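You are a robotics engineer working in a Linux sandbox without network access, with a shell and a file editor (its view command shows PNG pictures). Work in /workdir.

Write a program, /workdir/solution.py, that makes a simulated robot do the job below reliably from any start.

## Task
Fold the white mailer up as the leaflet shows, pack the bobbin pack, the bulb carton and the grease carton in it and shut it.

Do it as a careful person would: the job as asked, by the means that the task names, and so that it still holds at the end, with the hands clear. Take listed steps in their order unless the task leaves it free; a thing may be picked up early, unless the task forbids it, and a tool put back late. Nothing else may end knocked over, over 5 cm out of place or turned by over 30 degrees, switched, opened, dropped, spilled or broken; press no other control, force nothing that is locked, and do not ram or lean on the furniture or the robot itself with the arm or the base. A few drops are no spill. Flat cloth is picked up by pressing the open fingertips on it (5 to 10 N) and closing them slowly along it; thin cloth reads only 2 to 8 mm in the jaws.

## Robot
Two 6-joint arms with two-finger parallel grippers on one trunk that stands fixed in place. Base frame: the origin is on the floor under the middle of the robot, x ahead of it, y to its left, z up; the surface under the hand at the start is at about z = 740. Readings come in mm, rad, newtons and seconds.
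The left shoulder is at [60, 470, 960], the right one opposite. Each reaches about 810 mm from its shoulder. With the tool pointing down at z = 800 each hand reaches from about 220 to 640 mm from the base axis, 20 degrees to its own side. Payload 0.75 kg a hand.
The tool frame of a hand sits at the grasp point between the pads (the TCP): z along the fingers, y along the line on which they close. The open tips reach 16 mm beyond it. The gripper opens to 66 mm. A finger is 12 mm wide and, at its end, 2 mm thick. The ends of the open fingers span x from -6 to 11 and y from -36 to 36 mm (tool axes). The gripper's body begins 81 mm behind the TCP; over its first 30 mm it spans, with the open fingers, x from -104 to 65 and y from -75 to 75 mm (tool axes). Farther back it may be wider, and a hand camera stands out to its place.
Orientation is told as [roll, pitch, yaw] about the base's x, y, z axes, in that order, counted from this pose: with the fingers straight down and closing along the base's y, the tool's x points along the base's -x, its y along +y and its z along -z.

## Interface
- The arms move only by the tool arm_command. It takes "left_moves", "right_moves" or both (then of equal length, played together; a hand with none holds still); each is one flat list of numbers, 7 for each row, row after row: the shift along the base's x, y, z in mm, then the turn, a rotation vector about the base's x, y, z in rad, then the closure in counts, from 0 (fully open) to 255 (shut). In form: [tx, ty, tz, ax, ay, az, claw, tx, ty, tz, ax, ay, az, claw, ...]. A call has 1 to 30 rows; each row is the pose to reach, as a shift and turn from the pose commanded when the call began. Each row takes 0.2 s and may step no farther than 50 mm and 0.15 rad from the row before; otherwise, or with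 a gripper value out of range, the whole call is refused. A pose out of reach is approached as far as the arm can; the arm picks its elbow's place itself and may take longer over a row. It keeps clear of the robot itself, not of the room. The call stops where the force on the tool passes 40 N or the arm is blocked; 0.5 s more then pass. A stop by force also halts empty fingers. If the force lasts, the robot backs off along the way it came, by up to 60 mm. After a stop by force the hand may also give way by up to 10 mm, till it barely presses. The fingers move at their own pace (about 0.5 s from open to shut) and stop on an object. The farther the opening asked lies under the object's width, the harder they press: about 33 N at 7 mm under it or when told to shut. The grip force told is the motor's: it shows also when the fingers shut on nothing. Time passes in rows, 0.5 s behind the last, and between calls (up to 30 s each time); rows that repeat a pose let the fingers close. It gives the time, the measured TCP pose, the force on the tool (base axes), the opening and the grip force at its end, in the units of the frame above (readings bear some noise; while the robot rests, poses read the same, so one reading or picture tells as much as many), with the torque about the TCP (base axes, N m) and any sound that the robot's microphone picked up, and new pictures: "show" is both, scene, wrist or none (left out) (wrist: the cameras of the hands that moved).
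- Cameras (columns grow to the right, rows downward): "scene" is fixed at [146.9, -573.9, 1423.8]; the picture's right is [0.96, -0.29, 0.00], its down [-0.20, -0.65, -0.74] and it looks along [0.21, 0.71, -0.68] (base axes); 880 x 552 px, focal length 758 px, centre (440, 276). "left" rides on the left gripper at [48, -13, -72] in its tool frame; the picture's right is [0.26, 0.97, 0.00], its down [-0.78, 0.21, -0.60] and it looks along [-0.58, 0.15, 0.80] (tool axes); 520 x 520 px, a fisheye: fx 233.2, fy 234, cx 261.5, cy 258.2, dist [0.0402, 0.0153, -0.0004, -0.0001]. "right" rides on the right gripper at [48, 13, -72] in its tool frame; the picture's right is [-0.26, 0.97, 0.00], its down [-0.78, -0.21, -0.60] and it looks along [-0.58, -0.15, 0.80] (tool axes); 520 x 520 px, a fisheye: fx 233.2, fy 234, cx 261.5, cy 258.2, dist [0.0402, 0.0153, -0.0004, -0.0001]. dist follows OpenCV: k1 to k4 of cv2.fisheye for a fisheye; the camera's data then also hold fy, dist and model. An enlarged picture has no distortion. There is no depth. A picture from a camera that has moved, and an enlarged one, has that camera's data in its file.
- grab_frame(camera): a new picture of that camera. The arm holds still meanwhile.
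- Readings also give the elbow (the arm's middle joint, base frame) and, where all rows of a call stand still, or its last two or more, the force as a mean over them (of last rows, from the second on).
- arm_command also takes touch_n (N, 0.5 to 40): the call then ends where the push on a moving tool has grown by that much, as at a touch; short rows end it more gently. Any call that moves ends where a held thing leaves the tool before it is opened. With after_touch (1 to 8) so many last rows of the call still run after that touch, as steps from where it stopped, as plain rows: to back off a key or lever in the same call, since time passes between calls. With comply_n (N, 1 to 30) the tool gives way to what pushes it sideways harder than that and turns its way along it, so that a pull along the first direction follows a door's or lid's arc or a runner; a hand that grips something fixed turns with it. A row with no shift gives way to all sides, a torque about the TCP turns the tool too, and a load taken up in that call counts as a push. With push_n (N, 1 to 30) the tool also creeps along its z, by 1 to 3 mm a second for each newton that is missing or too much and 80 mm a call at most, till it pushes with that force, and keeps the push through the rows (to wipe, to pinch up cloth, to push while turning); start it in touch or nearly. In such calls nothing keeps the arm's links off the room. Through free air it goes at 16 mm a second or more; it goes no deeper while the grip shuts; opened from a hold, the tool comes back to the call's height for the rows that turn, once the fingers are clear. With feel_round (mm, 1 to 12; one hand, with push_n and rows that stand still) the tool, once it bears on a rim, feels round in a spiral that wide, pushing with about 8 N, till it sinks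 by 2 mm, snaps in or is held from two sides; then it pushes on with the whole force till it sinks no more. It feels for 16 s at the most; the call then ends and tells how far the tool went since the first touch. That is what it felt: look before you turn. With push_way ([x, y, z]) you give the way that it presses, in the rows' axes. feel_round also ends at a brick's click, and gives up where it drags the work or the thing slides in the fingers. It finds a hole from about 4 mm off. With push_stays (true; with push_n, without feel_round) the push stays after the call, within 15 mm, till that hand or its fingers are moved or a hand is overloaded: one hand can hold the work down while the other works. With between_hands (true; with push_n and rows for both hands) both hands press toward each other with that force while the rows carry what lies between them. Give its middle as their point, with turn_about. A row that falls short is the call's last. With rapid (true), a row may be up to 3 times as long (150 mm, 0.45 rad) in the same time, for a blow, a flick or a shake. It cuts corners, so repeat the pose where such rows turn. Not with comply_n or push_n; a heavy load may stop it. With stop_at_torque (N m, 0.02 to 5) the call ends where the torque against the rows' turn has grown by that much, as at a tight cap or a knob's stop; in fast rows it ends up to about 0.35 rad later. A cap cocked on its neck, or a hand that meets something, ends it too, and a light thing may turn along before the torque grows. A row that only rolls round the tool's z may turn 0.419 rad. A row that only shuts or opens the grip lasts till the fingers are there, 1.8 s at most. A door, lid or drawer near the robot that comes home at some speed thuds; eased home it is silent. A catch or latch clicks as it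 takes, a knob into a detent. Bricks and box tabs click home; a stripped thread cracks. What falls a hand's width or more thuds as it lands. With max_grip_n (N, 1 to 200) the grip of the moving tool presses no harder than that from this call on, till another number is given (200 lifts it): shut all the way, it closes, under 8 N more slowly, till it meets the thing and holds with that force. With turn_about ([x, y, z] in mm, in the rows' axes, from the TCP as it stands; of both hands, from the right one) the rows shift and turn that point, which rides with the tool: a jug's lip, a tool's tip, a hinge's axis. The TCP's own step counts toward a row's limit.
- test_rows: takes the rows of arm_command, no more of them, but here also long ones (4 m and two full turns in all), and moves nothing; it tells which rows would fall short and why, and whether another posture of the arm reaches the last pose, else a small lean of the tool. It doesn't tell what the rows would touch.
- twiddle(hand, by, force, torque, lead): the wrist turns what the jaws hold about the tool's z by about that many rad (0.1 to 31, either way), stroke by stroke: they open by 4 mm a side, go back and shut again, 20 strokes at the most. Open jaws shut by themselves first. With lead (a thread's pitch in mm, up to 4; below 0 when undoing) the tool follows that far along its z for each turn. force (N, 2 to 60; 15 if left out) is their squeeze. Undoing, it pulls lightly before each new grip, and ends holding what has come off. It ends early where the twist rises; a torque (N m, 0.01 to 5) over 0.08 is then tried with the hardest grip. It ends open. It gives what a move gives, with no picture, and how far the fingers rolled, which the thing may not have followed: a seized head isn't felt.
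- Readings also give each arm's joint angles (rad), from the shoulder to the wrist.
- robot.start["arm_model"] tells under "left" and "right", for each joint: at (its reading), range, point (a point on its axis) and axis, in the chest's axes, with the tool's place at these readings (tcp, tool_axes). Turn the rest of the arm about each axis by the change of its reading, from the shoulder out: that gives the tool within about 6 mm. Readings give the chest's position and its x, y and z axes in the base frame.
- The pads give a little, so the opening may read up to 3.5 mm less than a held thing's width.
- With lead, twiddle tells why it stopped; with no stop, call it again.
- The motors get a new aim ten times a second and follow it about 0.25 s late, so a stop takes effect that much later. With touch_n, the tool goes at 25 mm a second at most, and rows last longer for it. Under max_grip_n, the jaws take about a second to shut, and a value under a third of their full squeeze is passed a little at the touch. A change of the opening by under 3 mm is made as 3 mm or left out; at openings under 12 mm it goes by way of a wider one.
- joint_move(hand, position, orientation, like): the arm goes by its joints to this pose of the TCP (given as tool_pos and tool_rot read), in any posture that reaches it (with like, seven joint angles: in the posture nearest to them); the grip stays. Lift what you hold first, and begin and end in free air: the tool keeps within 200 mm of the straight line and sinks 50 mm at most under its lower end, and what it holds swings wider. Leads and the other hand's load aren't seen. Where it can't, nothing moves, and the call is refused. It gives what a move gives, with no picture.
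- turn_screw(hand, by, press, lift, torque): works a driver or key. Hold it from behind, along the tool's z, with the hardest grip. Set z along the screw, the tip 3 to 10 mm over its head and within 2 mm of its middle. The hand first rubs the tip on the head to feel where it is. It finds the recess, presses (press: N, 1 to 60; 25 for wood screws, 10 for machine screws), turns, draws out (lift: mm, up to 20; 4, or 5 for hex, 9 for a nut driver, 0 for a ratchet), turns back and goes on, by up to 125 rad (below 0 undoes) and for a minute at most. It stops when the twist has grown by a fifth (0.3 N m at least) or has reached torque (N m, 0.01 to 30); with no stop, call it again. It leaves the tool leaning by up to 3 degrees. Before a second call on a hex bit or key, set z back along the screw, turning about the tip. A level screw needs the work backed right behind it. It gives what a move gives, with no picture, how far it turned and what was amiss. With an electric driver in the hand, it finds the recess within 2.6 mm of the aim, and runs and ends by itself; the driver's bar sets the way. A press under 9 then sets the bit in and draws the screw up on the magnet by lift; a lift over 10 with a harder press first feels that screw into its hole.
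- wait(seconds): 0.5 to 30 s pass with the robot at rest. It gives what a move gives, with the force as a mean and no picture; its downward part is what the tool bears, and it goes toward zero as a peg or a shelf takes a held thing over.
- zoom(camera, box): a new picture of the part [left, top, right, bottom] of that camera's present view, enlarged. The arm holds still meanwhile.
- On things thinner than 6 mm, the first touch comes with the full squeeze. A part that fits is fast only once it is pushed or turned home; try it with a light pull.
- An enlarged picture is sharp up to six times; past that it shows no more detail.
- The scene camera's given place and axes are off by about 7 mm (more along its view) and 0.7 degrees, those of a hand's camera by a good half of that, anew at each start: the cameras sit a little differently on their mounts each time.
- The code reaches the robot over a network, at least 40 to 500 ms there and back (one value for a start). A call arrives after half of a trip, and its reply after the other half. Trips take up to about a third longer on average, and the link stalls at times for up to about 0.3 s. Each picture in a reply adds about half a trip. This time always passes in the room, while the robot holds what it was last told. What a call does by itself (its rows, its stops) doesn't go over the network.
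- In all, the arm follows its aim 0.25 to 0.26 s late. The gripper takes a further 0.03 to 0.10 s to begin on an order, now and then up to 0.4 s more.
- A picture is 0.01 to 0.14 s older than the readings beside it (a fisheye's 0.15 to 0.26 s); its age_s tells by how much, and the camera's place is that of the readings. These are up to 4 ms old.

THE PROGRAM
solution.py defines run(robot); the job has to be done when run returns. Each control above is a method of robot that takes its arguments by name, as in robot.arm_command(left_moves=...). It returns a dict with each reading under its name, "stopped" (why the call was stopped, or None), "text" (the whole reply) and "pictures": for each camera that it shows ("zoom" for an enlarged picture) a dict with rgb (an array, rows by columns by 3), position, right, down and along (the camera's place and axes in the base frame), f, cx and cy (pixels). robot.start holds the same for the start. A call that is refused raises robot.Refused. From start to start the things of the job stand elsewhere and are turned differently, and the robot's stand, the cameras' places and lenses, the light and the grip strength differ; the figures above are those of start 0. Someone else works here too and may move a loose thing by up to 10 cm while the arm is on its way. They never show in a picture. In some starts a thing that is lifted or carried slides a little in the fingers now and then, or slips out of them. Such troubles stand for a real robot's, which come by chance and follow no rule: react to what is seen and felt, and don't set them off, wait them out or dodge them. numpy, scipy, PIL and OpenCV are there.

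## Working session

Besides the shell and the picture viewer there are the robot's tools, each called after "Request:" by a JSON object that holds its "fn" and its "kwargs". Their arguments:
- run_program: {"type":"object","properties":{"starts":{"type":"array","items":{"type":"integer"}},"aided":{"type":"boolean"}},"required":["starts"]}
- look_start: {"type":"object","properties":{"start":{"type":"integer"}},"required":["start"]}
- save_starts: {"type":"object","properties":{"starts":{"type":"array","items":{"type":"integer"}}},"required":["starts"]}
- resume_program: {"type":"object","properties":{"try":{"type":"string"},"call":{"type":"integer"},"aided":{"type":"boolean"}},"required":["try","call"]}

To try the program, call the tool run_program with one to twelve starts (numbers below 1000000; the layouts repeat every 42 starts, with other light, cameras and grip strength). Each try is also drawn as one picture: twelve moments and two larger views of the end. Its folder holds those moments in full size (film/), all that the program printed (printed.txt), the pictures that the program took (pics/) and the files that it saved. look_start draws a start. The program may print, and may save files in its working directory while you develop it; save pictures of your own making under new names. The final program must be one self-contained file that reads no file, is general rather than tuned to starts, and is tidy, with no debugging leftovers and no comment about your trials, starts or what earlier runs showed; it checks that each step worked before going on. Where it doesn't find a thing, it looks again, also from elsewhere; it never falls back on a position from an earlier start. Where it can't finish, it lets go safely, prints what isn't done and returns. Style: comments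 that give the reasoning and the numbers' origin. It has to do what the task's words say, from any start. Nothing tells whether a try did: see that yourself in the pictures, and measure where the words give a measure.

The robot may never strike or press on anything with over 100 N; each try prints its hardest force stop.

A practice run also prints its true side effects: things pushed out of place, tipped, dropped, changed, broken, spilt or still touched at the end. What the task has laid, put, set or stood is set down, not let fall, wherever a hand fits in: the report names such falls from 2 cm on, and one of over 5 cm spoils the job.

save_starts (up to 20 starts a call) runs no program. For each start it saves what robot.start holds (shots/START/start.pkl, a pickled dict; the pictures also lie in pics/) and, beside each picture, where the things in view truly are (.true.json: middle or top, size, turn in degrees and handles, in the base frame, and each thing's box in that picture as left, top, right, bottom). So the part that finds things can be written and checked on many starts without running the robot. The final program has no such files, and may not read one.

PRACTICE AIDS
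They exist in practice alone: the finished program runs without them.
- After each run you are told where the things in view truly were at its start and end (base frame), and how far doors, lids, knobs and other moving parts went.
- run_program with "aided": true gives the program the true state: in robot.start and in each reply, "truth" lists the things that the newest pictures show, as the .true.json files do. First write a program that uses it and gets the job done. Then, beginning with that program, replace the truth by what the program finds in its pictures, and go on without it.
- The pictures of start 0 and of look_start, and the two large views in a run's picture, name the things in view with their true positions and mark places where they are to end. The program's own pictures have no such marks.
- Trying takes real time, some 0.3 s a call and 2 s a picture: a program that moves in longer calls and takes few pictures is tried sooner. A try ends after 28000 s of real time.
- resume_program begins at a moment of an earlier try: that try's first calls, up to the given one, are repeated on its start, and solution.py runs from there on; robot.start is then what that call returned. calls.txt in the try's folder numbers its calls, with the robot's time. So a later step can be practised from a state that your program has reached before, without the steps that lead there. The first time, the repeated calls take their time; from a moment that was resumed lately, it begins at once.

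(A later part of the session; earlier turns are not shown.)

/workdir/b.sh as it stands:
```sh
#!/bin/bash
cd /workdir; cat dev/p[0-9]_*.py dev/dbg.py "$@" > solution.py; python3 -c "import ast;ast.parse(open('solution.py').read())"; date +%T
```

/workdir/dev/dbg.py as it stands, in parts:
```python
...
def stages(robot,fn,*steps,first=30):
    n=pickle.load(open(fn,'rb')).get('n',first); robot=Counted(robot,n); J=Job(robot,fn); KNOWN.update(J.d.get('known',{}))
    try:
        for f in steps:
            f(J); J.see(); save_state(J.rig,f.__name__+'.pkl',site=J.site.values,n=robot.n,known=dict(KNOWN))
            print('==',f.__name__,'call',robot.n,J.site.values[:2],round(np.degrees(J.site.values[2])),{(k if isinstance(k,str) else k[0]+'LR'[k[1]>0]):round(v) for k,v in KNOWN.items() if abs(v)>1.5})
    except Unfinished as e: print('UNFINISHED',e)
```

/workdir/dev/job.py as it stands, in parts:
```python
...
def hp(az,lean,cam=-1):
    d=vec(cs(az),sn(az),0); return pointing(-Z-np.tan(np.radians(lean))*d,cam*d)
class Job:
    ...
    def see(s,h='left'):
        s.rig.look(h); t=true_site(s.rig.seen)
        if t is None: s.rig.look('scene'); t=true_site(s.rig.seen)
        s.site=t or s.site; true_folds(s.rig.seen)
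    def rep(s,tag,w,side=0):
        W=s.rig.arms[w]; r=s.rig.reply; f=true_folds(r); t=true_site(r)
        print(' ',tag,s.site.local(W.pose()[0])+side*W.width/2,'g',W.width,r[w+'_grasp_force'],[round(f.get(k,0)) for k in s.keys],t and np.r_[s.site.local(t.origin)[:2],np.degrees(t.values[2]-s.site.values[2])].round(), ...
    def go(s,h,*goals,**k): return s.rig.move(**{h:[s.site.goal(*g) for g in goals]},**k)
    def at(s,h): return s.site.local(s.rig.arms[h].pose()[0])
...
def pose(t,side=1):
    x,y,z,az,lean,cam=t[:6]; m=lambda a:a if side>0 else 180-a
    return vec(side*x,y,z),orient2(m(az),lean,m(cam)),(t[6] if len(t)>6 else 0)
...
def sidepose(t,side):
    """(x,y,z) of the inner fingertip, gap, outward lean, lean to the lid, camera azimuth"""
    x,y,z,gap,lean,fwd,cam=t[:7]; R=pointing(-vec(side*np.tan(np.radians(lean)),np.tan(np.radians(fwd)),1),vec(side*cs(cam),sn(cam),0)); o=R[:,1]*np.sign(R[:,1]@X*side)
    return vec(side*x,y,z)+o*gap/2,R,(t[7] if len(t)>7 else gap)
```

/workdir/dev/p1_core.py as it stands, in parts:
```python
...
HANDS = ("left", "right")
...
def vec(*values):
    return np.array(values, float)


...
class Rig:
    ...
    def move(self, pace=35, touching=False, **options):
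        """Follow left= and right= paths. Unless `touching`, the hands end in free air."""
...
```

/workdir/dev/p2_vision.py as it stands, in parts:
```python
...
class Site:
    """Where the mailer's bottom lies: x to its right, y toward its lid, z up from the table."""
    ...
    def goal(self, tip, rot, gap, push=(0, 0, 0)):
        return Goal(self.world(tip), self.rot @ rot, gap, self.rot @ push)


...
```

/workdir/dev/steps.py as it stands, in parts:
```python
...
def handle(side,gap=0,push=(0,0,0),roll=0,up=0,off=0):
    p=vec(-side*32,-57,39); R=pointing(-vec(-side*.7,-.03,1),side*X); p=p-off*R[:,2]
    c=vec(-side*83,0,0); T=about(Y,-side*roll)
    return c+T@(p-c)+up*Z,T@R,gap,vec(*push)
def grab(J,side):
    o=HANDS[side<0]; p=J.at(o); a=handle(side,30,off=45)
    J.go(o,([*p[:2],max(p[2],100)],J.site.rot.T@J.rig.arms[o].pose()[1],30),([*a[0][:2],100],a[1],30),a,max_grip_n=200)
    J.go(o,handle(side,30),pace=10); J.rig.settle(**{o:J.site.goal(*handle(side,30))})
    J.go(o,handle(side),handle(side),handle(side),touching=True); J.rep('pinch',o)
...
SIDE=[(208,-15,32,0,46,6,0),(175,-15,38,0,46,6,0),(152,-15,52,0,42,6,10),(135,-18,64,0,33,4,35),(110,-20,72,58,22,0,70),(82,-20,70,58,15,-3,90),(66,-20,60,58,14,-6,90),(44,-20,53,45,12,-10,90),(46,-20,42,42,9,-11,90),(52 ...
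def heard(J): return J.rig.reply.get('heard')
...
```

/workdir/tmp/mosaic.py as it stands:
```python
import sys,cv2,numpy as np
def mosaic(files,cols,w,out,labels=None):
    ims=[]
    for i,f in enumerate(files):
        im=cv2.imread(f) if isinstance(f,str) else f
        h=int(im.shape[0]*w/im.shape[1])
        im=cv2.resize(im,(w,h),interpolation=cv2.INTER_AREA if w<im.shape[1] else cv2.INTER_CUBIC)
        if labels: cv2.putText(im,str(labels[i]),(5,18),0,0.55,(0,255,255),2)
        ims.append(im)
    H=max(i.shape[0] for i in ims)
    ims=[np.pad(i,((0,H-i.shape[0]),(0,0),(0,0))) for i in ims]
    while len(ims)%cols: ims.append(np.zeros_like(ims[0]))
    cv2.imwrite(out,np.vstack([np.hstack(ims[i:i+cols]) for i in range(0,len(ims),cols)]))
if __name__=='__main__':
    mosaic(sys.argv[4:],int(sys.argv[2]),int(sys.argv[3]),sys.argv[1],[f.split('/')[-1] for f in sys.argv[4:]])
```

```bash
cd /workdir && cat dev/p2_vision.py dev/p3_mailer.py dev/dbg.py dev/e5.py
```

```text
# ---------------------------------------------------------------- seeing

TABLE = 740.0
CARD = 3.0


class View:
    """A picture together with the camera that took it."""

    def __init__(self, picture, arm=None):
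        self.picture, self.arm = picture, arm
        self.rgb = picture["rgb"].astype(np.float32)
        if arm is not None:
            rot = camera_axes(picture) @ arm.lens[1].T
            q = arm.solve(picture["position"] - rot @ arm.lens[0], rot, arm.q)
            self.q, self.width = arm.q.copy() if q is None else q, arm.width

    def camera(self):
        if self.arm is None:
            return self.picture["position"], camera_axes(self.picture)
        return self.arm.camera(self.q)

    def project(self, points, camera=None):
        place, axes = self.camera() if camera is None else camera
        p, local = self.picture, (points - place) @ axes
        if p.get("model") == "fisheye":
            radius = np.hypot(local[..., 0], local[..., 1]) + 1e-9
            angle = np.arctan2(radius, local[..., 2])
            scale = angle * np.polyval([*p["dist"][::-1], 1], angle ** 2) / radius
        else:
            scale = 1 / np.maximum(local[..., 2], 1e-3)
        return np.stack([p["cx"] + p["f"] * scale * local[..., 0],
                         p["cy"] + p.get("fy", p["f"]) * scale * local[..., 1]], -1)

    def sample(self, channel, pixels):
        return map_coordinates(self.rgb[..., channel], [pixels[..., 1], pixels[..., 0]], order=1)


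RIM = [[(11, -106), (80, -106)],
       [(81, -104.2), (104.5, -102.2), (129.3, -88), (129.3, -60)],
       [(137, -51.2), (193.4, -47.6), (193.4, -40)], [(193.4, -16), (193.4, 16)],
       [(193.4, 40), (193.4, 47.6), (137, 51.2)],
       [(129.3, 60), (129.3, 88), (104.5, 102.2), (81, 104.2)],
       [(115.7, 156), (115.7, 189.4), (73, 204.2)], [(67.3, 213), (67.3, 238)], [(48, 258), (0, 258)]]
SLOTS = [[(74.3, y), (74.3, y + 22.5), (78.5, y + 22.5), (78.5, y), (74.3, y)] for y in (17, -39.5)]


def rim_points(lines, step=4):
    """Points along the right half's lines and their mirror images, with outward normals."""
    points, normals = [], []
    for line in lines:
        for a, b in zip(np.array(line, float), np.array(line[1:], float)):
            count, way = max(1, int(np.linalg.norm(b - a) / step)), unit(b - a)
            for t in (np.arange(count) + 0.5) / count:
                x, y = a + t * (b - a)
                points += [(x, y, CARD), (-x, y, CARD)]
                normals += [(way[1], -way[0], 0), (-way[1], -way[0], 0)]
    return np.array(points), np.array(normals)


class Site:
    """Where the mailer's bottom lies: x to its right, y toward its lid, z up from the table."""

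    def __init__(self, x, y, yaw):
        self.values = vec(x, y, yaw)
        self.origin, self.rot = vec(x, y, TABLE), turn(Z * yaw)

    def world(self, points):
        return np.asarray(points, float) @ self.rot.T + self.origin

    def local(self, points):
        return (points - self.origin) @ self.rot

    def goal(self, tip, rot, gap, push=(0, 0, 0)):
        return Goal(self.world(tip), self.rot @ rot, gap, self.rot @ push)


def find_edges(view, camera, points, normals, reach, holes=False):
    """Seek the step from white card to table across each point's edge."""
    pixels = view.project(points, camera)
    along = view.project(points + 0.5 * np.cross(normals, Z), camera) - pixels
    across = np.stack([-along[:, 1], along[:, 0]], 1) / np.linalg.norm(along, axis=1)[:, None]
    across *= np.sign(((view.project(points + 0.5 * normals, camera) - pixels) * across).sum(1))[:, None]
    steps = np.arange(-reach - 3, reach + 3.01, 0.5)
    lines = pixels[:, None] + steps[None, :, None] * across[:, None]
    blue, red = view.sample(2, lines), view.sample(0, lines)
    drop, fits = np.zeros_like(blue), np.zeros(blue.shape, bool)
    drop[:, 2:-2] = blue[:, :-4] - blue[:, 4:]
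    fits[:, 6:-6] = (blue[:, :-12] > 110) & ((red[:, 12:] > 70) | holes)
    best = (drop * fits * np.exp(-0.5 * (steps / reach) ** 2)).argmax(1).clip(1, len(steps) - 2)
    rows = np.arange(len(best))
    a, b, c = drop[rows, best - 1], drop[rows, best], drop[rows, best + 1]
    shift = steps[best] + 0.5 * np.clip(0.5 * (a - c) / np.minimum(a - 2 * b + c, -1e-6), -1, 1)
    found = fits[rows, best] & (b > 20)
    if view.arm is not None:
        found &= np.hypot(*(pixels - 260).T) < 255
    return found, (pixels + across * shift[:, None])[found], across[found]


def match_blank(view, site, reaches=(28, 20, 12, 8, 5, 3, 3)):
    """Pair the flat blank's rim with edges in the picture, letting the camera give way."""
    place, axes = view.camera()
    rim, slots = rim_points(RIM), rim_points(SLOTS)
    points, normals = np.vstack([rim[0], slots[0]]), np.vstack([rim[1], slots[1]])
    holes = np.arange(len(points)) >= len(rim[0])
    change = np.zeros(6)
    for reach in reaches:
        used = ~holes | (reach <= 5)
        world = site.world(points[used])
        camera = place + change[:3], turn(change[3:]) @ axes
        found, pixels, across = find_edges(view, camera, world, normals[used] @ site.rot.T, reach, holes[used, None])

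        def misses(c):
            seen = view.project(world[found], (place + c[:3], turn(c[3:]) @ axes))
            return np.r_[((seen - pixels) * across).sum(1), c[:3] / 30, c[3:] / 0.2]

        change = least_squares(misses, change, loss="cauchy", f_scale=max(reach / 4, 0.5),
                               x_scale=[1, 1, 1, 0.005, 0.005, 0.005]).x
    good = np.abs(misses(change)[:-6]) < 0.8
    if good.sum() < 70 or good.mean() < 0.7:
        return None
    return view, points[found][good], pixels[good], across[good]


def calibrate(arms, sites, matches):
    """Fit joint offsets, camera mounts and the blank's sites to all matches (site number, match)."""
    spread = np.tile(np.r_[np.radians([2, 1.5, 1.5, 4, 4, 4]), [3] * 3, np.radians([0.4] * 3)], 2)

    def misses(v):
        out = [v[:24] / spread]
        for number, (view, points, pixels, across) in matches:
            own = v[12 * HANDS.index(view.arm.name):][:12]
            camera = view.arm.camera(view.q, own[:6], own[6:])
            seen = view.project(Site(*v[24 + 3 * number:][:3]).world(points), camera)
            out.append(((seen - pixels) * across).sum(1) * 0.7)
        return np.concatenate(out)

    first = np.concatenate([np.r_[arms[n].offsets, arms[n].mount] for n in HANDS] + [s.values for s in sites])
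    fit = least_squares(misses, first, x_scale=np.r_[spread, np.tile([3, 3, 0.02], len(sites))])
    for k, name in enumerate(HANDS):
        arms[name].offsets, arms[name].mount = fit.x[12 * k:][:6], fit.x[12 * k + 6:][:6]
    return [Site(*values) for values in fit.x[24:].reshape(-1, 3)], np.sqrt(np.mean(fit.fun[24:] ** 2)) / 0.7


# ---------------------------------------------------------------- the mailer

def mirrored(half):
    return half + [(-x, y) for x, y in half[::-1]]


# name: (the panel it hangs on, a point of its crease, the way it points when flat, outline)
PANELS = {
    "base": (None, None, None, mirrored([(83.3, -54), (83.3, 54)])),
    "front": ("base", (0, -54), -Y, mirrored([(0, -95.5), (7.4, -98.6), (10.5, -106), (80, -106), (80, -54)])),
    "back": ("base", (0, 54), Y, mirrored([(80, 54), (80, 107)])),
    "lid": ("back", (0, 107), Y, mirrored([(72.3, 107), (72.3, 211.5)])),
    "flap": ("lid", (0, 211.5), Y, mirrored([(67.3, 211.5), (67.3, 240), (62, 252.7), (49.3, 258)])),
}
EAR = [(80, 56.5), (126, 56.5), (129.3, 60), (129.3, 88), (104.5, 102.2), (80, 104.2)]
for _side in (-1, 1):
    for _name, _parent, _x, _outline in [
            ("front ear", "front", 80, [(x, -y) for x, y in EAR[::-1]]),
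            ("back ear", "back", 80, EAR),
            ("outer", "base", 83.3, [(83.3, -55), (136.4, -55), (136.4, 55), (83.3, 55)]),
            ("top", ("outer", _side), 136.4, [(136.4, -51.2), (143.1, -51.2), (143.1, 51.2), (136.4, 51.2)]),
            ("inner", ("top", _side), 143.1, [(143.1, -51), (193.4, -47.6), (193.4, 47.6), (143.1, 51)]),
            ("wing", "lid", 72.3, [(72.3, 110), (89, 113.5), (103, 123), (112.5, 137), (115.7, 154),
                                   (115.7, 189.4), (72.3, 204.2)])]:
        PANELS[_name, _side] = (_parent, (_side * _x, 0), _side * X,
                                [(_side * x, y) for x, y in _outline[::_side]])


def panel_frame(name, folds):
    """Rotation and shift that take a panel from the flat blank to where `folds` (degrees) put it."""
    parent, crease, way, _ = PANELS[name]
    if parent is None:
        return np.eye(3), np.zeros(3)
    rot, shift = panel_frame(parent, folds)
    own, crease = about(np.cross(way, Z), folds.get(name, 0)), vec(*crease, CARD / 2)
    return rot @ own, shift + rot @ (crease - own @ crease)


def folded(name, points, folds):
    rot, shift = panel_frame(name, folds)
    return np.asarray(points, float) @ rot.T + shift


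def leaning(right, back, camera):
    """Tool axes of a hand whose body leans by so many degrees, with its camera toward `camera`."""
    return pointing(-vec(np.tan(np.radians(right)), np.tan(np.radians(back)), 1), camera)


import pickle, os, sys
np.set_printoptions(precision=1, suppress=True, linewidth=160)
def true(reply,name):
    for t in reply.get('truth') or []:
        if t['name']==name: return t
def true_site(reply):
    t=true(reply,'white mailer')
    return t and Site(*t['centre'][:2],np.radians(t['yaw']))
SHORT=lambda n:''.join({'left':'L','right':'R'}.get(w,w[:3].capitalize()) for w in n.split()[2:] if w!='wall')
def angles(reply):
    m=true(reply,'white mailer')
    s=f"[{m['centre']} {m['yaw']:.0f} t{m['tilt']}] " if m else ''
    return s+' '.join(f"{SHORT(t['name'])}={t['now']:.0f}" for t in sorted(reply.get('truth') or [],key=lambda t:t['name']) if 'now' in t and abs(t['now'])>1.5)
def save_state(rig,fn,**extra):
    pickle.dump(dict(arms={n:dict(a.__dict__) for n,a in rig.arms.items()},**extra),open(fn,'wb'))
def load_rig(robot,fn):
    d=pickle.load(open(fn,'rb')); rig=Rig.__new__(Rig); rig.robot=robot; rig.reply=robot.start; rig.arms={}
    for n,v in d['arms'].items():
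        a=Arm.__new__(Arm); a.push=np.zeros(3); a.__dict__.update(v); rig.arms[n]=a
    return rig,d
TN={'front':'front wall','back':'back wall','lid':'lid','flap':'tuck flap'}
for _s,_w in((-1,'left'),(1,'right')):
    for _k,_n in (('front ear','front ear'),('back ear','back ear'),('outer','outer wall'),('top','wall top'),('inner','inner wall'),('wing','lid wing')): TN[_k,_s]=_w+' '+_n
KNOWN={}
def true_folds(reply):
    for k,n in TN.items():
        t=true(reply,'white mailer '+n)
        if t: KNOWN[k]=t['now']
    return dict(KNOWN)
def torques(rig,h):
    a=rig.arms[h]; P,A,t,r=a.chain(a.q); w=vec(*rig.reply[h+'_torque'])
    return np.cross(A,t-P)@a.force/1000+A@w,(a.order-a.q-a.sag(a.q))*1000

class Counted:
    def __init__(s,robot,n): s.r,s.n=robot,n
    def __getattr__(s,k):
        f=getattr(s.r,k)
        if k in('start','Refused'): return f
        def g(**kw):
            s.n+=1; return f(**kw)
        return g
def stages(robot,fn,*steps,first=30):
    n=pickle.load(open(fn,'rb')).get('n',first); robot=Counted(robot,n); J=Job(robot,fn); KNOWN.update(J.d.get('known',{}))
    try:
        for f in steps:
            f(J); J.see(); save_state(J.rig,f.__name__+'.pkl',site=J.site.values,n=robot.n,known=dict(KNOWN))
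            print('==',f.__name__,'call',robot.n,J.site.values[:2],round(np.degrees(J.site.values[2])),{(k if isinstance(k,str) else k[0]+'LR'[k[1]>0]):round(v) for k,v in KNOWN.items() if abs(v)>1.5})
    except Unfinished as e: print('UNFINISHED',e)
def run(robot):
    rig=Rig(robot); site=true_site(robot.start); M=[]
    park={'left':(vec(300,380,950),pointing(-Z,-X),66),'right':(vec(300,-330,950),pointing(-Z,-X),66)}
    for name,s in(('left',1),('right',-1)):
        o=HANDS[1-HANDS.index(name)]; rig.move(**{o:park[o]})
        for (dx,dy,z),lean,roll in [((0,90,120),(0,0),0),((-20,110,90),(.35,0),50),((30,110,90),(-.35,0.0),110),((0,60,80),(0,.2),60),((30,130,90),(-.2,-.3),-30),((0,120,110),(.3,-.25),-70)]:
            p=vec(site.origin[0]+dx,s*dy+site.origin[1]-(40 if s<0 else 60),TABLE+z)
            g=(p,pointing(vec(lean[0],-s*(lean[1]+(.2 if s<0 else 0)),-1),about(Z,-s*roll)@-X),66)
            rig.move(**{name:g}); v=rig.look(name); m=match_blank(v,site)
            print(name,rig.arms[name].pose()[0]-p,rig.arms[name].q,m and len(m[1]))
            if m: M.append((0,m))
    (site,),rms=calibrate(rig.arms,[site],M)
    print(site.values,np.degrees(site.values[2]),rms)
    for a in rig.arms.values(): print(np.degrees(a.offsets),a.mount[:3],np.degrees(a.mount[3:]))
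    rig.move(right=(site.world([200,0,120]),pointing(-Z,-X),0))
    rig.move(left=(site.world([-40,0,80]),pointing(-Z,-X),0))
    rig.look('left');rig.look('right')
    save_state(rig,'st.pkl',site=site.values)
    pickle.dump([(m[0].arm.name,m[0].q,m[0].picture,m[1:]) for _,m in M],open('views.pkl','wb'))
```

```bash
cd /workdir && cat tmp/lib.py tmp/clear.py tmp/opt.py tmp/s19.py; cat runs/065_start39/printed.txt; ls runs/065_start39 runs/065_start39/pics; cat dev/e13.py
```

```text
import sys,glob,json,pickle
sys.path.insert(0,'/workdir/tmp')
src=''.join(open(f).read() for f in sorted(glob.glob('/workdir/dev/p[0-9]_*.py')))+open('/workdir/dev/dbg.py').read()
exec(compile(src,'lib','exec'))
from mosaic import mosaic
from cam import load as loadpic
class Fake:
    def __init__(s,n): s.start=pickle.load(open(f'/workdir/shots/{n}/start.pkl','rb'))
def dots(im,uv,col,sc=1,r=1):
    for u in uv:
        if np.isfinite(u).all() and np.abs(u).max()<5000: cv2.circle(im,(int((u[0]+.5)*sc*16-8),int((u[1]+.5)*sc*16-8)),r*16,col,-1,cv2.LINE_AA,4)
def big(v,sc=3): return cv2.resize(v.picture['rgb'][:,:,::-1],None,fx=sc,fy=sc,interpolation=cv2.INTER_CUBIC)
def cs(t): return np.cos(np.radians(t))
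def sn(t): return np.sin(np.radians(t))
def rad(t): return vec(0,cs(t),sn(t))
def hp(az,lean,cam=-1):
    d=vec(cs(az),sn(az),0); return pointing(-Z-np.tan(np.radians(lean))*d,cam*d)
import itertools
from lib import *
from scipy.spatial import cKDTree
def boxpts(lo,hi,st=6):
    ax=[np.linspace(l,h,max(2,int((h-l)/st)+1)) for l,h in zip(lo,hi)]
    G=np.stack(np.meshgrid(*ax,indexing='ij'),-1); m=np.zeros(G.shape[:3],bool); m[[0,-1]]=1; m[:,[0,-1]]=1; m[:,:,[0,-1]]=1
    return G[m]
def finger():
    P=[]
    for b in np.arange(0,93,3.):
        x0=-5.2-.37*b if b<=70 else (-31 if b<76 else -21); x1=5.2+.16*b if b<54 else (25 if b<76 else 15)
        y0=.09*min(b,75); y1=min(1.5+.43*b,26)
        for x in np.linspace(x0,x1,max(2,int((x1-x0)/6)+1)): P+=[(x,y0,-b),(x,y1,-b)]
        for y in np.linspace(y0,y1,int((y1-y0)/6)+2)[1:-1]: P+=[(x0,y,-b),(x1,y,-b)]
    return np.array(P)
F=finger()
BODY={'rail':boxpts((-40,-78,-120),(25,78,-90),8),'eye':boxpts((25,-25,-112),(65,25,-88),8),'d405':boxpts((-118,-27,-160),(-60,27,-110),9),
      'brk':boxpts((-60,-20,-150),(-30,20,-122),10),'motor':boxpts((-32,-34,-240),(32,34,-120),12)}
def hand(gap):
    parts={'f+':F+(0,gap/2,0),'f-':F*(1,-1,1)-(0,gap/2,0),**BODY}
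    return np.vstack(list(parts.values())),np.concatenate([[k]*len(v) for k,v in parts.items()])
_H={}
def handpts(g):
    k=round(g[2]); 
    if k not in _H: _H[k]=hand(k)
    P,L=_H[k]; return P@g[1].T+g[0],L,-P[:,2]
def poly_dist(p,poly):
    a=np.array(poly,float); b=np.roll(a,-1,0); d=b-a; r=p[:,None]-a; t=np.clip((r*d).sum(2)/np.maximum((d*d).sum(1),1e-9),0,1)
    dist=np.sqrt(((r-t[...,None]*d)**2).sum(2).min(1))
    cr=((a[:,1]>p[:,1:2])!=(b[:,1]>p[:,1:2]))&(r[...,0]<d[:,0]*r[...,1]/np.where(d[:,1]==0,1e-9,d[:,1]))
    return np.where(cr.sum(1)%2,0,dist)
def panel_dist(P,name,folds):
    R,t=panel_frame(name,folds); p=(P-t)@R; o=np.array(PANELS[name][3]); dz=np.maximum(np.abs(p[:,2]-1.5)-1.5,0)
    out=np.full(len(P),60.); m=(dz<60)&(p[:,:2]>o.min(0)-60).all(1)&(p[:,:2]<o.max(0)+60).all(1)
    if m.any(): out[m]=np.hypot(poly_dist(p[m,:2],o),dz[m])
    return out
def joints(name,site,g):
    """analytic reach, q4,q5,q6"""
    tip,R=site.goal(*g)[:2]; w=tip-R@TIP-200*R[:,2]; sh=vec(60,470 if name=='left' else -470,960); d=w-sh; D=np.linalg.norm(d)
    h=unit(vec(d[0],d[1],0)); el=np.arctan2(d[2],np.hypot(*d[:2])); c=np.clip((D*D+300**2-305.9**2)/(2*D*300),-1,1); e=el-np.arccos(c)
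    f=h*np.cos(e)+Z*np.sin(e); y=np.cross(Z,h); x=np.cross(y,f); M=np.c_[x,y,f].T@R
    q5=np.arccos(np.clip(M[2,2],-1,1)); q4=np.arctan2(M[1,2],M[0,2]); q6=np.arctan2(M[2,1],-M[2,0])
    return D,q4,q5,q6,w,w-300*f
def report(name,site,g,folds,other=None,skip=(),near=14,cartons=True):
    P,L,b=handpts(g); out=[]
    need=np.clip(.13*b-1,0,14)
    for n in PANELS:
        if n in skip: m=(L!='f+')&(L!='f-')
        else: m=b>near
        d=panel_dist(P[m],n,folds); k=(d-need[m]).argmin(); out.append((d[k]-need[m][k],f"{L[m][k]}@{b[m][k]:.0f}-{n}:{d[k]:.0f}"))
    m=b>60; z=P[m,2]-(np.where(P[m,0]>205,28,0) if cartons else 0); k=z.argmin(); out.append((z[k]-10,f"{L[m][k]}-table:{z[k]:.0f}"))
    W=site.world(P); d=np.hypot(np.maximum(W[:,0]-181,0),np.maximum(W[:,2]-838,0))+np.minimum(0,np.maximum(W[:,0]-181,W[:,2]-838)); k=d.argmin(); out.append((d[k]-14,f"{L[k]}-slab:{d[k]:.0f}"))
    D,q4,q5,q6,w,e=joints(name,site,g)
    out.append(((585-D)/2,f"reach:{D:.0f}")); out.append((min(q5-.4,2.05-q5)*60,f"q5:{q5:.2f}")); out.append(((2.85-abs(q6))*60,f"q6:{q6:.2f}")); out.append(((2.3-abs(q4))*60,f"q4:{q4:.2f}"))
    if other is not None:
        d=cKDTree(handpts(other)[0]).query(P[::2])[0].min(); out.append(((d-40)/2,f"other:{d:.0f}"))
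    out.sort(key=lambda t:t[0]); return out
def show(tag,*a,**k):
    o=report(*a,**k); print(tag,f"{o[0][0]:.0f}",' | '.join(s for v,s in o[:4] if v<12).replace("'",""))
if __name__=='__main__':
    st=Fake(39).start; site=Site(320,115,-np.pi/2)
    for n in HANDS:
        a=Arm(n,st); g=(vec(10,20,30),leaning(20,-10,unit(vec(1,-1,0))),20); print(a.angles(*site.goal(*g)[:2],a.q).round(2).tolist(),np.round(joints(n,site,g)[:4],2).tolist())
from dp import *
import time
def orient2(az,lean,cam):
    """hand's body leans toward az by lean; its camera faces the compass direction cam"""
    return pointing(-Z-np.tan(np.radians(lean))*vec(cs(az),sn(az),0),vec(cs(cam),sn(cam),0))
def climb(f,x,sig,secs,seed=0):
    rng=np.random.default_rng(seed); x=np.array(x,float); best=f(x); t=time.time(); k=0
    while time.time()-t<secs:
        y=x+sig*rng.normal(size=len(x))*(rng.random(len(x))<.5)*rng.choice([.3,1]); v=f(y); k+=1
        if v>best: x,best=y,v
    return x,best,k
def soft(m): return -3*np.log(np.mean(np.exp(-np.minimum(m,14)/3)))
def pose(t,side=1):
    x,y,z,az,lean,cam=t[:6]; m=lambda a:a if side>0 else 180-a
    return vec(side*x,y,z),orient2(m(az),lean,m(cam)),(t[6] if len(t)>6 else 0)
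def check(tag,h,sites,T,folds,side=1,n=4,**k):
    """T rows; folds(u) for u in 0..len(T)-1"""
    T=np.array(T,float); out=[]
    for i in range(len(T)-1):
        worst=None
        for u in i+np.arange(n+1)/n:
            t=[np.interp(u,range(len(T)),c) for c in T.T]
            for site in sites:
                o=report(h,site,pose(t,side),folds(u),**k)
                if worst is None or o[0][0]<worst[0][0]: worst=o
        out.append(f"{worst[0][0]:.0f} {worst[0][1]}".replace("'",""))
    print(tag,' | '.join(out))
from opt import *
exec(open('/workdir/dev/job.py').read().split('class Job')[0]); s=open('/workdir/dev/job.py').read(); exec(s[s.index('def sidepose'):])
s=open('/workdir/dev/steps.py').read(); exec(s[s.index('def handle'):s.index('def sidewall')])
FO=[(0,0),(0,0),(28,28),(39,35),(63,27),(84,19),(90,56),(90,90),(90,103),(90,135),(90,158)]
for side,site in((1,Site(371,109,-np.pi/2)),(-1,Site(371,109,-np.pi/2)),(-1,Site(385,60,np.radians(-85))),(-1,Site(385,60,np.radians(-100)))):
    h=HANDS[side>0]; o=HANDS[side<0]; hold=handle(side,3); hold=(hold[0]+(6*side,0,0),*hold[1:3]); out=[]
    for i,(t,(a,b)) in enumerate(zip(SIDE,FO)):
        f={'front':87,'back':82 if side>0 else 88,('wing',-1):42,('outer',side):a,('top',side):b/2,('inner',side):b/2}
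        for s_ in(-1,1): f['front ear',s_]=f['back ear',s_]=82 if a<70 or s_!=side else 90
        if side<0: f['outer',1]=f['top',1]=f['inner',1]=90
        g=sidepose(t,side); r=report(h,site,g,f,other=hold,skip=[(k,side) for k in('outer','top','inner')],cartons=side>0); out.append(f"{r[0][0]:.0f} {r[0][1]}"+(f" {r[1][1]}" if r[1][0]<4 else ''))
    print(h,site.values,' | '.join(out).replace("'",""))
    show(f'hold {np.round(joints(o,site,hold)[:4],1)}',o,site,hold,f,skip=['front']); g=handle(side,3,up=12,roll=12)[:3]; print(np.round(joints(o,site,g)[:4],1))
  pinch [ 30.9 -57.3  41.1] g 2.6 33.4 [] [ 2. -2.  0.] 
  push [-99.6 124.9 100.9] g 0.0 25.7 [88, 0, -6] [ 4. -1. -1.] 
  back [-149.1   21.8  130.7] g 0.0 26.1 [90, 1, 5] [ 4. -2. -1.] 
  1 [-174.8  -13.3   38.6] g 0.0 26.3 [90, 90, 1, 1, 1, 5] [ 9. -5.  0.] 
  2 [-154.8  -13.3   50.1] g 0.0 26.3 [90, 90, 34, 10, 9, 5] [ 6. -5.  0.] 
  in [-56.6 -16.9  13.6] g 29.4 1.1 [89, 88, 90, 99, 54, 6] [0. 0. 0.] 
  sq [-75.6 -20.7  16.9] g 22.4 9.7 [89, 88, 89, 98, 62, 6] [-1.  0.  0.] 
  10 [-75.8 -20.6  16.6] g 22.1 9.4 [89, 88, 89, 97, 63, 6] [-1.  0.  0.] 
None
  20 [-75.8 -20.5  16.4] g 22.1 10.0 [89, 88, 89, 97, 63, 6] [-1.  0.  0.] 
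None
  30 [-75.9 -20.4  16.4] g 22.1 9.7 [89, 88, 89, 97, 63, 6] [-1.  0.  0.] 
None
  free [-80.9 -31.1  72.3] g 30.1 0.0 [89, 88, 59, 62, 37, 6] [-1. -1.  0.] 
  15 [-77.9 -17.   54.7] g 0.0 25.6 [88, 88, 48, 74, 46, 6] [-1.  0.  0.] 
None
  30 [-77.7 -17.   54.4] g 0.0 26.3 [88, 88, 49, 70, 51, 6] [-1.  0.  0.] 
None
  free [-77.3 -17.4  89.1] g 0.0 25.5 [88, 88, 50, 56, 35, 5] [-1.  0.  0.] 
== sideL call 264 [379.  49.] -86 {'front': 88, 'back': 88, 'front earL': 85, 'back earL': 85, 'outerL': 50, 'topL': 56, 'innerL': 35, 'back earR': 89, 'outerR': 89, 'topR': 87, 'innerR': 92, 'wingL': 5, 'front earR': 89}
runs/065_start39:
calls.txt
film
film.png
pics
printed.txt
sideL.pkl
solution.py

runs/065_start39/pics:
263_left.json
263_left.png
265_left.json
265_left.png
291_left.json
291_left.png
293_left.json
293_left.png
301_left.json
301_left.png
313_left.json
313_left.png
def rad(t): return vec(0,np.cos(np.radians(t)),np.sin(np.radians(t)))
def backA(J):
    J.keys=[('wing',-1),'back','lid']
    p0=J.at('right'); J.go('right',(p0+12*Z,leaning(32,0,-X),66),pace=6); J.hold('right',45,-15,30,up=25,back=-12,gap=0); print(J.rig.arms['right'].force)
    def A(th,gap=0):
        el=np.interp(th,(0,45,80,100,112),(90,125,135,138,140)); return folded('lid',(-72.3,168,18),{'back':th}),pointing(-rad(el),rad(el+90)),gap
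    for t0,t1 in ((0,40),(40,75),(75,96)):
        J.go('left',*[A(t) for t in np.linspace(t0,t1,6)],pace=12,touching=True,max_grip_n=18); J.rep(t1,'left')
    J.robot.wait(seconds=15)
    p,R,_=A(96); J.go('left',(p,R,40),(p,R,40),(p-40*R[:,2],R,40),max_grip_n=200); J.rep('free','left')
    J.go('left',([-200,20,150],leaning(-20,0,-Y),0))
    p0=J.at('right'); J.go('right',(p0+12*Z,leaning(30,-12,-X),0),pace=6)
def backB(J):
    J.keys=[('wing',-1),'back','lid',('back ear',-1)]
    J.hold('right',125,-15,30,up=25,F=25); print(J.rig.arms['right'].force); J.see()
    def B(th,off=0):
        lam=np.interp(th,(60,90,130,172),(35,30,20,15)); el=np.interp(th,(60,90,130,172),(33,40,65,80))
        b=-np.sin(np.radians(lam))*X+np.cos(np.radians(lam))*rad(el)
        return vec(np.interp(th,(80,105),(-60,10)),54,1.5)+43*rad(th)+4*rad(th-90)+off*b,pointing(-b,X)@about(Z,250),0
    J.go('left',([-200,160,110],B(50)[1],0),B(42,70),B(42))
    for t0,t1 in ((45,80),(80,105),(105,130),(130,176)):
        J.go('left',*[B(t) for t in np.linspace(t0,t1,6)],pace=8,touching=True); J.rep(t1,'left')
    J.rig.look('scene')
    J.go('left',*[B(t) for t in np.linspace(170,85,10)],pace=15); J.go('left',(vec(-200,130,120),B(85)[1],0)); J.rep('free','left')
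def run(robot): stages(robot,'/workdir/dev/wing.pkl',backA,backB)
```

View /workdir/start0/pics/000_scene.png

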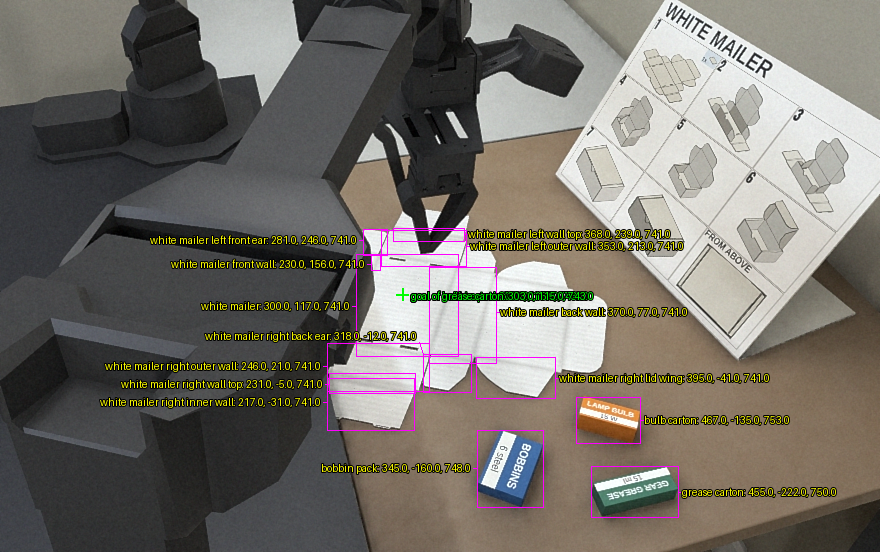

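```bash
cd /workdir && python3 tmp/mosaic.py tmp/m.png 3 1500 runs/065_start39/pics/{263,265,291,293,301,313}_left.png; cat runs/065_start39/calls.txt | tail -52 | cut -c1-150; cat runs/062_start39/printed.txt runs/063_start39/printed.txt
```

```text
213 517.3 s grab_frame
214 517.6 s grab_frame
215 519.3 s arm_command
216 521.6 s arm_command
217 521.7 s grab_frame
218 523.7 s arm_command
219 523.8 s grab_frame
220 530.7 s arm_command
221 535.8 s arm_command
222 537.5 s arm_command
223 538.4 s arm_command
224 539.3 s arm_command
225 540.1 s arm_command
226 541.0 s arm_command
227 542.3 s arm_command
228 543.5 s arm_command
229 550.2 s arm_command
230 552.9 s arm_command
231 557.0 s arm_command
232 562.6 s wait
233 565.3 s arm_command
234 566.6 s arm_command
235 569.5 s arm_command
236 570.3 s arm_command
237 572.2 s arm_command
238 575.1 s arm_command
239 577.8 s arm_command
240 579.9 s arm_command
241 583.5 s arm_command
242 587.4 s arm_command
243 587.5 s grab_frame
244 592.4 s arm_command
245 592.5 s grab_frame
246 594.5 s arm_command
247 595.5 s arm_command
248 596.6 s arm_command
249 597.6 s arm_command
250 599.5 s arm_command
251 601.8 s arm_command
252 604.0 s arm_command
253 604.2 s grab_frame
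254 605.1 s arm_command
255 606.0 s arm_command
256 606.8 s arm_command
257 607.6 s arm_command
258 608.5 s arm_command
259 609.8 s arm_command
260 611.2 s arm_command
261 613.5 s arm_command
262 614.8 s arm_command
263 616.9 s arm_command
264 617.0 s grab_frame
  pinch [-36.9 -58.2  35.8] g 2.6 32.9 [] [-2. -2.  0.] 
[[369.0, 112.0, 769.0] -89 t13] Bac=80 Fro=83 LBacEar=85 LFroEar=83 LLidWin=42 LOut=6 LTop=3 RFroEar=78 RTop=5
  1 [175.7 -14.2  38. ] g 0.0 24.4 [83, 80, 0, 5, 1] [-2. -1.  0.] 
  2 [155.6 -13.3  49.4] g 0.0 24.1 [87, 80, 28, 16, 12] [-3. -1.  0.] 
  9 [ 50.2 -15.4  33.7] g 34.6 0.5 [87, 81, 88, 75, 63] [-3. -1.  0.] 
  10 [ 53.7 -18.3  19.1] g 29.8 1.3 [87, 81, 88, 74, 83] [-3. -1.  0.] 
  sq [ 76.3 -24.3  14.2] g 10.6 8.1 [87, 81, 90, 70, 108] [ 1. -4. -1.] 
[] [ 4.8 13.7  0.2]
  8 [ 76.8 -23.6  14.3] g 8.6 15.4 [87, 82, 90, 70, 110] [ 1. -3. -1.] 
[] [0.2 2.9 6.5]
  16 [ 76.8 -23.6  14.1] g 8.6 15.2 [87, 82, 90, 70, 110] [ 1. -3. -1.] 
[] [ 0.5  3.2 10.4]
  24 [ 76.8 -23.6  14.1] g 8.6 15.4 [87, 82, 90, 70, 110] [ 1. -3. -1.] 
[] [ 0.2  5.4 16.7]
  30 [ 76.8 -23.5  13.3] g 9.0 15.4 [87, 82, 90, 72, 108] [ 1. -3. -1.] 
[] [-0.5  2.5 21.3]
  open [ 83.9 -22.4   3. ] g 29.4 0.1 [87, 83, 90, 72, 106] [ 1. -3. -1.] 
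  free [ 82.2 -20.6  70.7] g 29.4 0.0 [87, 83, 90, 72, 107] [ 1. -3. -1.] 
== sideR call 200 [367. 109.] -90 {'front': 87, 'back': 83, 'front earL': 83, 'back earL': 85, 'back earR': 90, 'outerR': 90, 'topR': 72, 'innerR': 107, 'wingL': 42, 'front earR': 90}
  0 [ 76.9 -15.1  58.4] g 0.0 23.9 [87, 83, 90, 72, 107] [0. 0. 0.] 
[ -9.  -16.8   1.7] []
  5 [ 76.4 -14.9  57.4] g 0.0 23.9 [87, 83, 90, 72, 106] [0. 0. 0.] 
[-11.  -16.5   4.5] []
  10 [ 76.1 -14.9  56.9] g 0.0 24.4 [87, 83, 90, 77, 102] [0. 0. 0.] 
[-6.  -9.8  9.5] []
  15 [ 76.2 -14.8  56.6] g 0.0 23.6 [87, 83, 90, 80, 99] [0. 0. 0.] 
[ 4.5  8.9 14.8] ['heard: click, click']
  20 [ 75.9 -14.7  56.6] g 0.0 23.7 [87, 83, 90, 80, 99] [0. 0. 0.] 
[-2.6 -2.6 16.8] []
  26 [ 75.6 -14.9  55.9] g 0.0 23.7 [87, 83, 90, 86, 94] [0. 0. 0.] 
[ 5.6 11.1 20.6] []
  32 [ 76.5 -14.8  56.1] g 0.0 23.9 [87, 83, 90, 87, 93] [0. 0. 0.] 
[ -6.  -10.7  22.9] []
  free [ 78.1 -13.8  83.1] g 0.0 24.1 [87, 83, 89, 87, 92] [0. 0. 0.] 
== seat call 214 [367. 109.] -90 {'front': 87, 'back': 83, 'front earL': 83, 'back earL': 85, 'back earR': 89, 'outerR': 89, 'topR': 87, 'innerR': 92, 'wingL': 42, 'front earR': 89}
```

View /workdir/tmp/m.png

```text
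read_image /workdir/tmp/m.png failed: ret.returncode=1, ret.stderr=b'convert: the picture is 4500x3000 pixels; each side may be at most 4096\n'
```

```bash
cd /workdir && python3 tmp/mosaic.py tmp/m.png 3 520 runs/065_start39/pics/{263,265,291,293,301,313}_left.png
```

```text
(no output)
```

View /workdir/tmp/m.png

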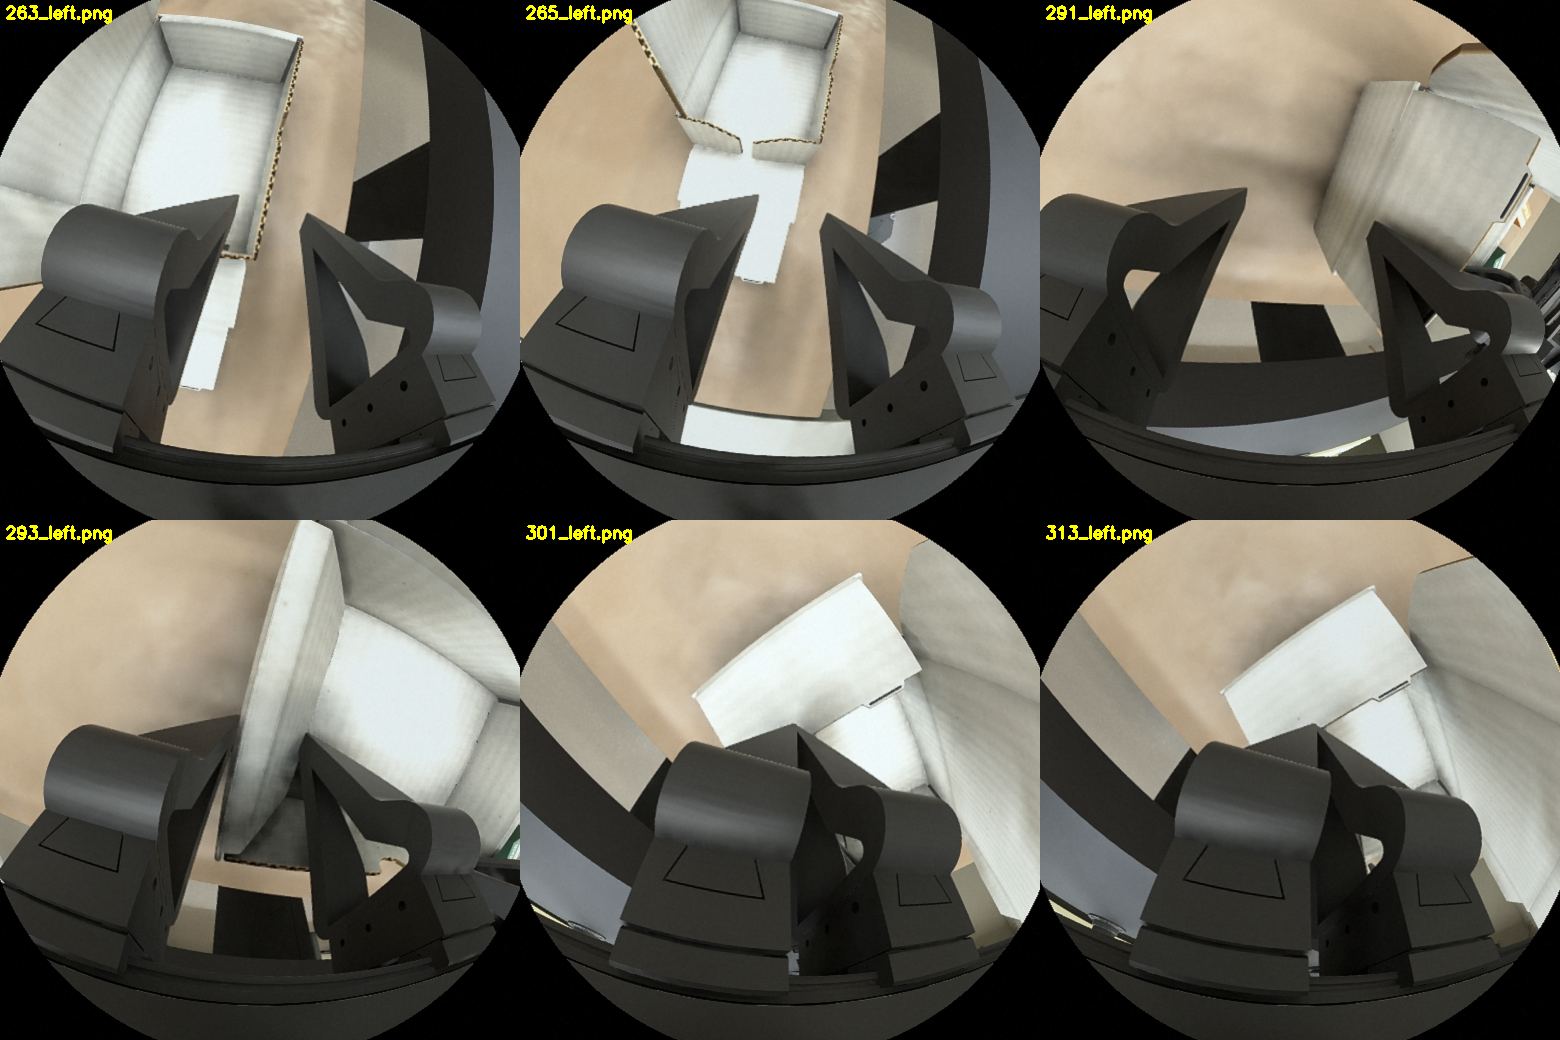

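```bash
cd /workdir && cat > dev/e29.py <<'EOF'
def roll(J,side,to=None):
    w=HANDS[side>0]; o=HANDS[side<0]; J.keys=['front','back',('outer',side),('top',side),('inner',side),('wing',side)]
    G=[sidepose(t,side) for t in SIDE]; p=J.at(w)
    J.go(w,([*p[:2],130],J.site.rot.T@J.rig.arms[w].pose()[1],0),([side*235,-15,130],G[0][1],0))
    J.go(o,handle(side,up=8),pace=8,touching=True)
    if to is not None: J.site=Site(*to); J.go(o,handle(side,up=8),pace=15,touching=True)
    J.go(o,handle(side,up=12,roll=12),pace=8,touching=True)
    J.go(w,([side*225,-15,60],G[0][1],0),G[0]); J.go(w,G[1],pace=5,touching=True); J.rep(1,w)
    J.rig.move(**{w:[J.site.goal(*G[2])]*2,o:[J.site.goal(*handle(side,up=2)),J.site.goal(*handle(side,push=-12*Z))]},pace=5,touching=True); J.rep(2,w)
    J.go(w,*G[3:6],pace=6,touching=True); J.see(w)
    for g in G[6:]: J.go(w,g,pace=6,touching=True); J.rep('in',w,-side*X)
def rollL(J):
    J.go('left',([-150,-40,110],handle(1)[1],30)); J.see(); grab(J,-1); J.go('right',handle(-1,push=-15*Z),touching=True); J.keys=['back','lid',('wing',-1)]
    R=hp(180,30,1); J.go('left',([-150,-20,130],R,0),([-95,5,115],R,0)); J.go('left',([-100,60,115],R,0),([-100,125,100],R,0),pace=8,touching=True); J.robot.wait(seconds=5)
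    J.go('left',([-100,50,115],R,0),([-150,20,130],R,0)); J.go('right',handle(-1),touching=True); roll(J,-1,vec(385,60,np.radians(-85)))
def squeeze(J,side=-1):
    w=HANDS[side>0]; o=HANDS[side<0]; J.keys=['front','back',('outer',side),('top',side),('inner',side),('wing',side)]
    for z in (12,12,15,18,21,24,27):
        g=sidepose((75,-20,z,10,0,-11,90),side)
        J.go(w,*[(g[0],g[1],0)]*3,touching=True,max_grip_n=15); J.rep('sq%d'%z,w); print(heard(J),J.rig.arms[w].force,J.rig.arms[o].force)
    J.go(w,(g[0],g[1],30),(g[0],g[1],30),(g[0]-60*g[1][:,2],g[1],30),pace=10,max_grip_n=200); J.rep('free',w)
def run(robot): stages(robot,'/workdir/dev/let.pkl',rollL,squeeze)
EOF
./b.sh dev/job.py dev/steps.py dev/e29.py
```

```text
03:12:38
```

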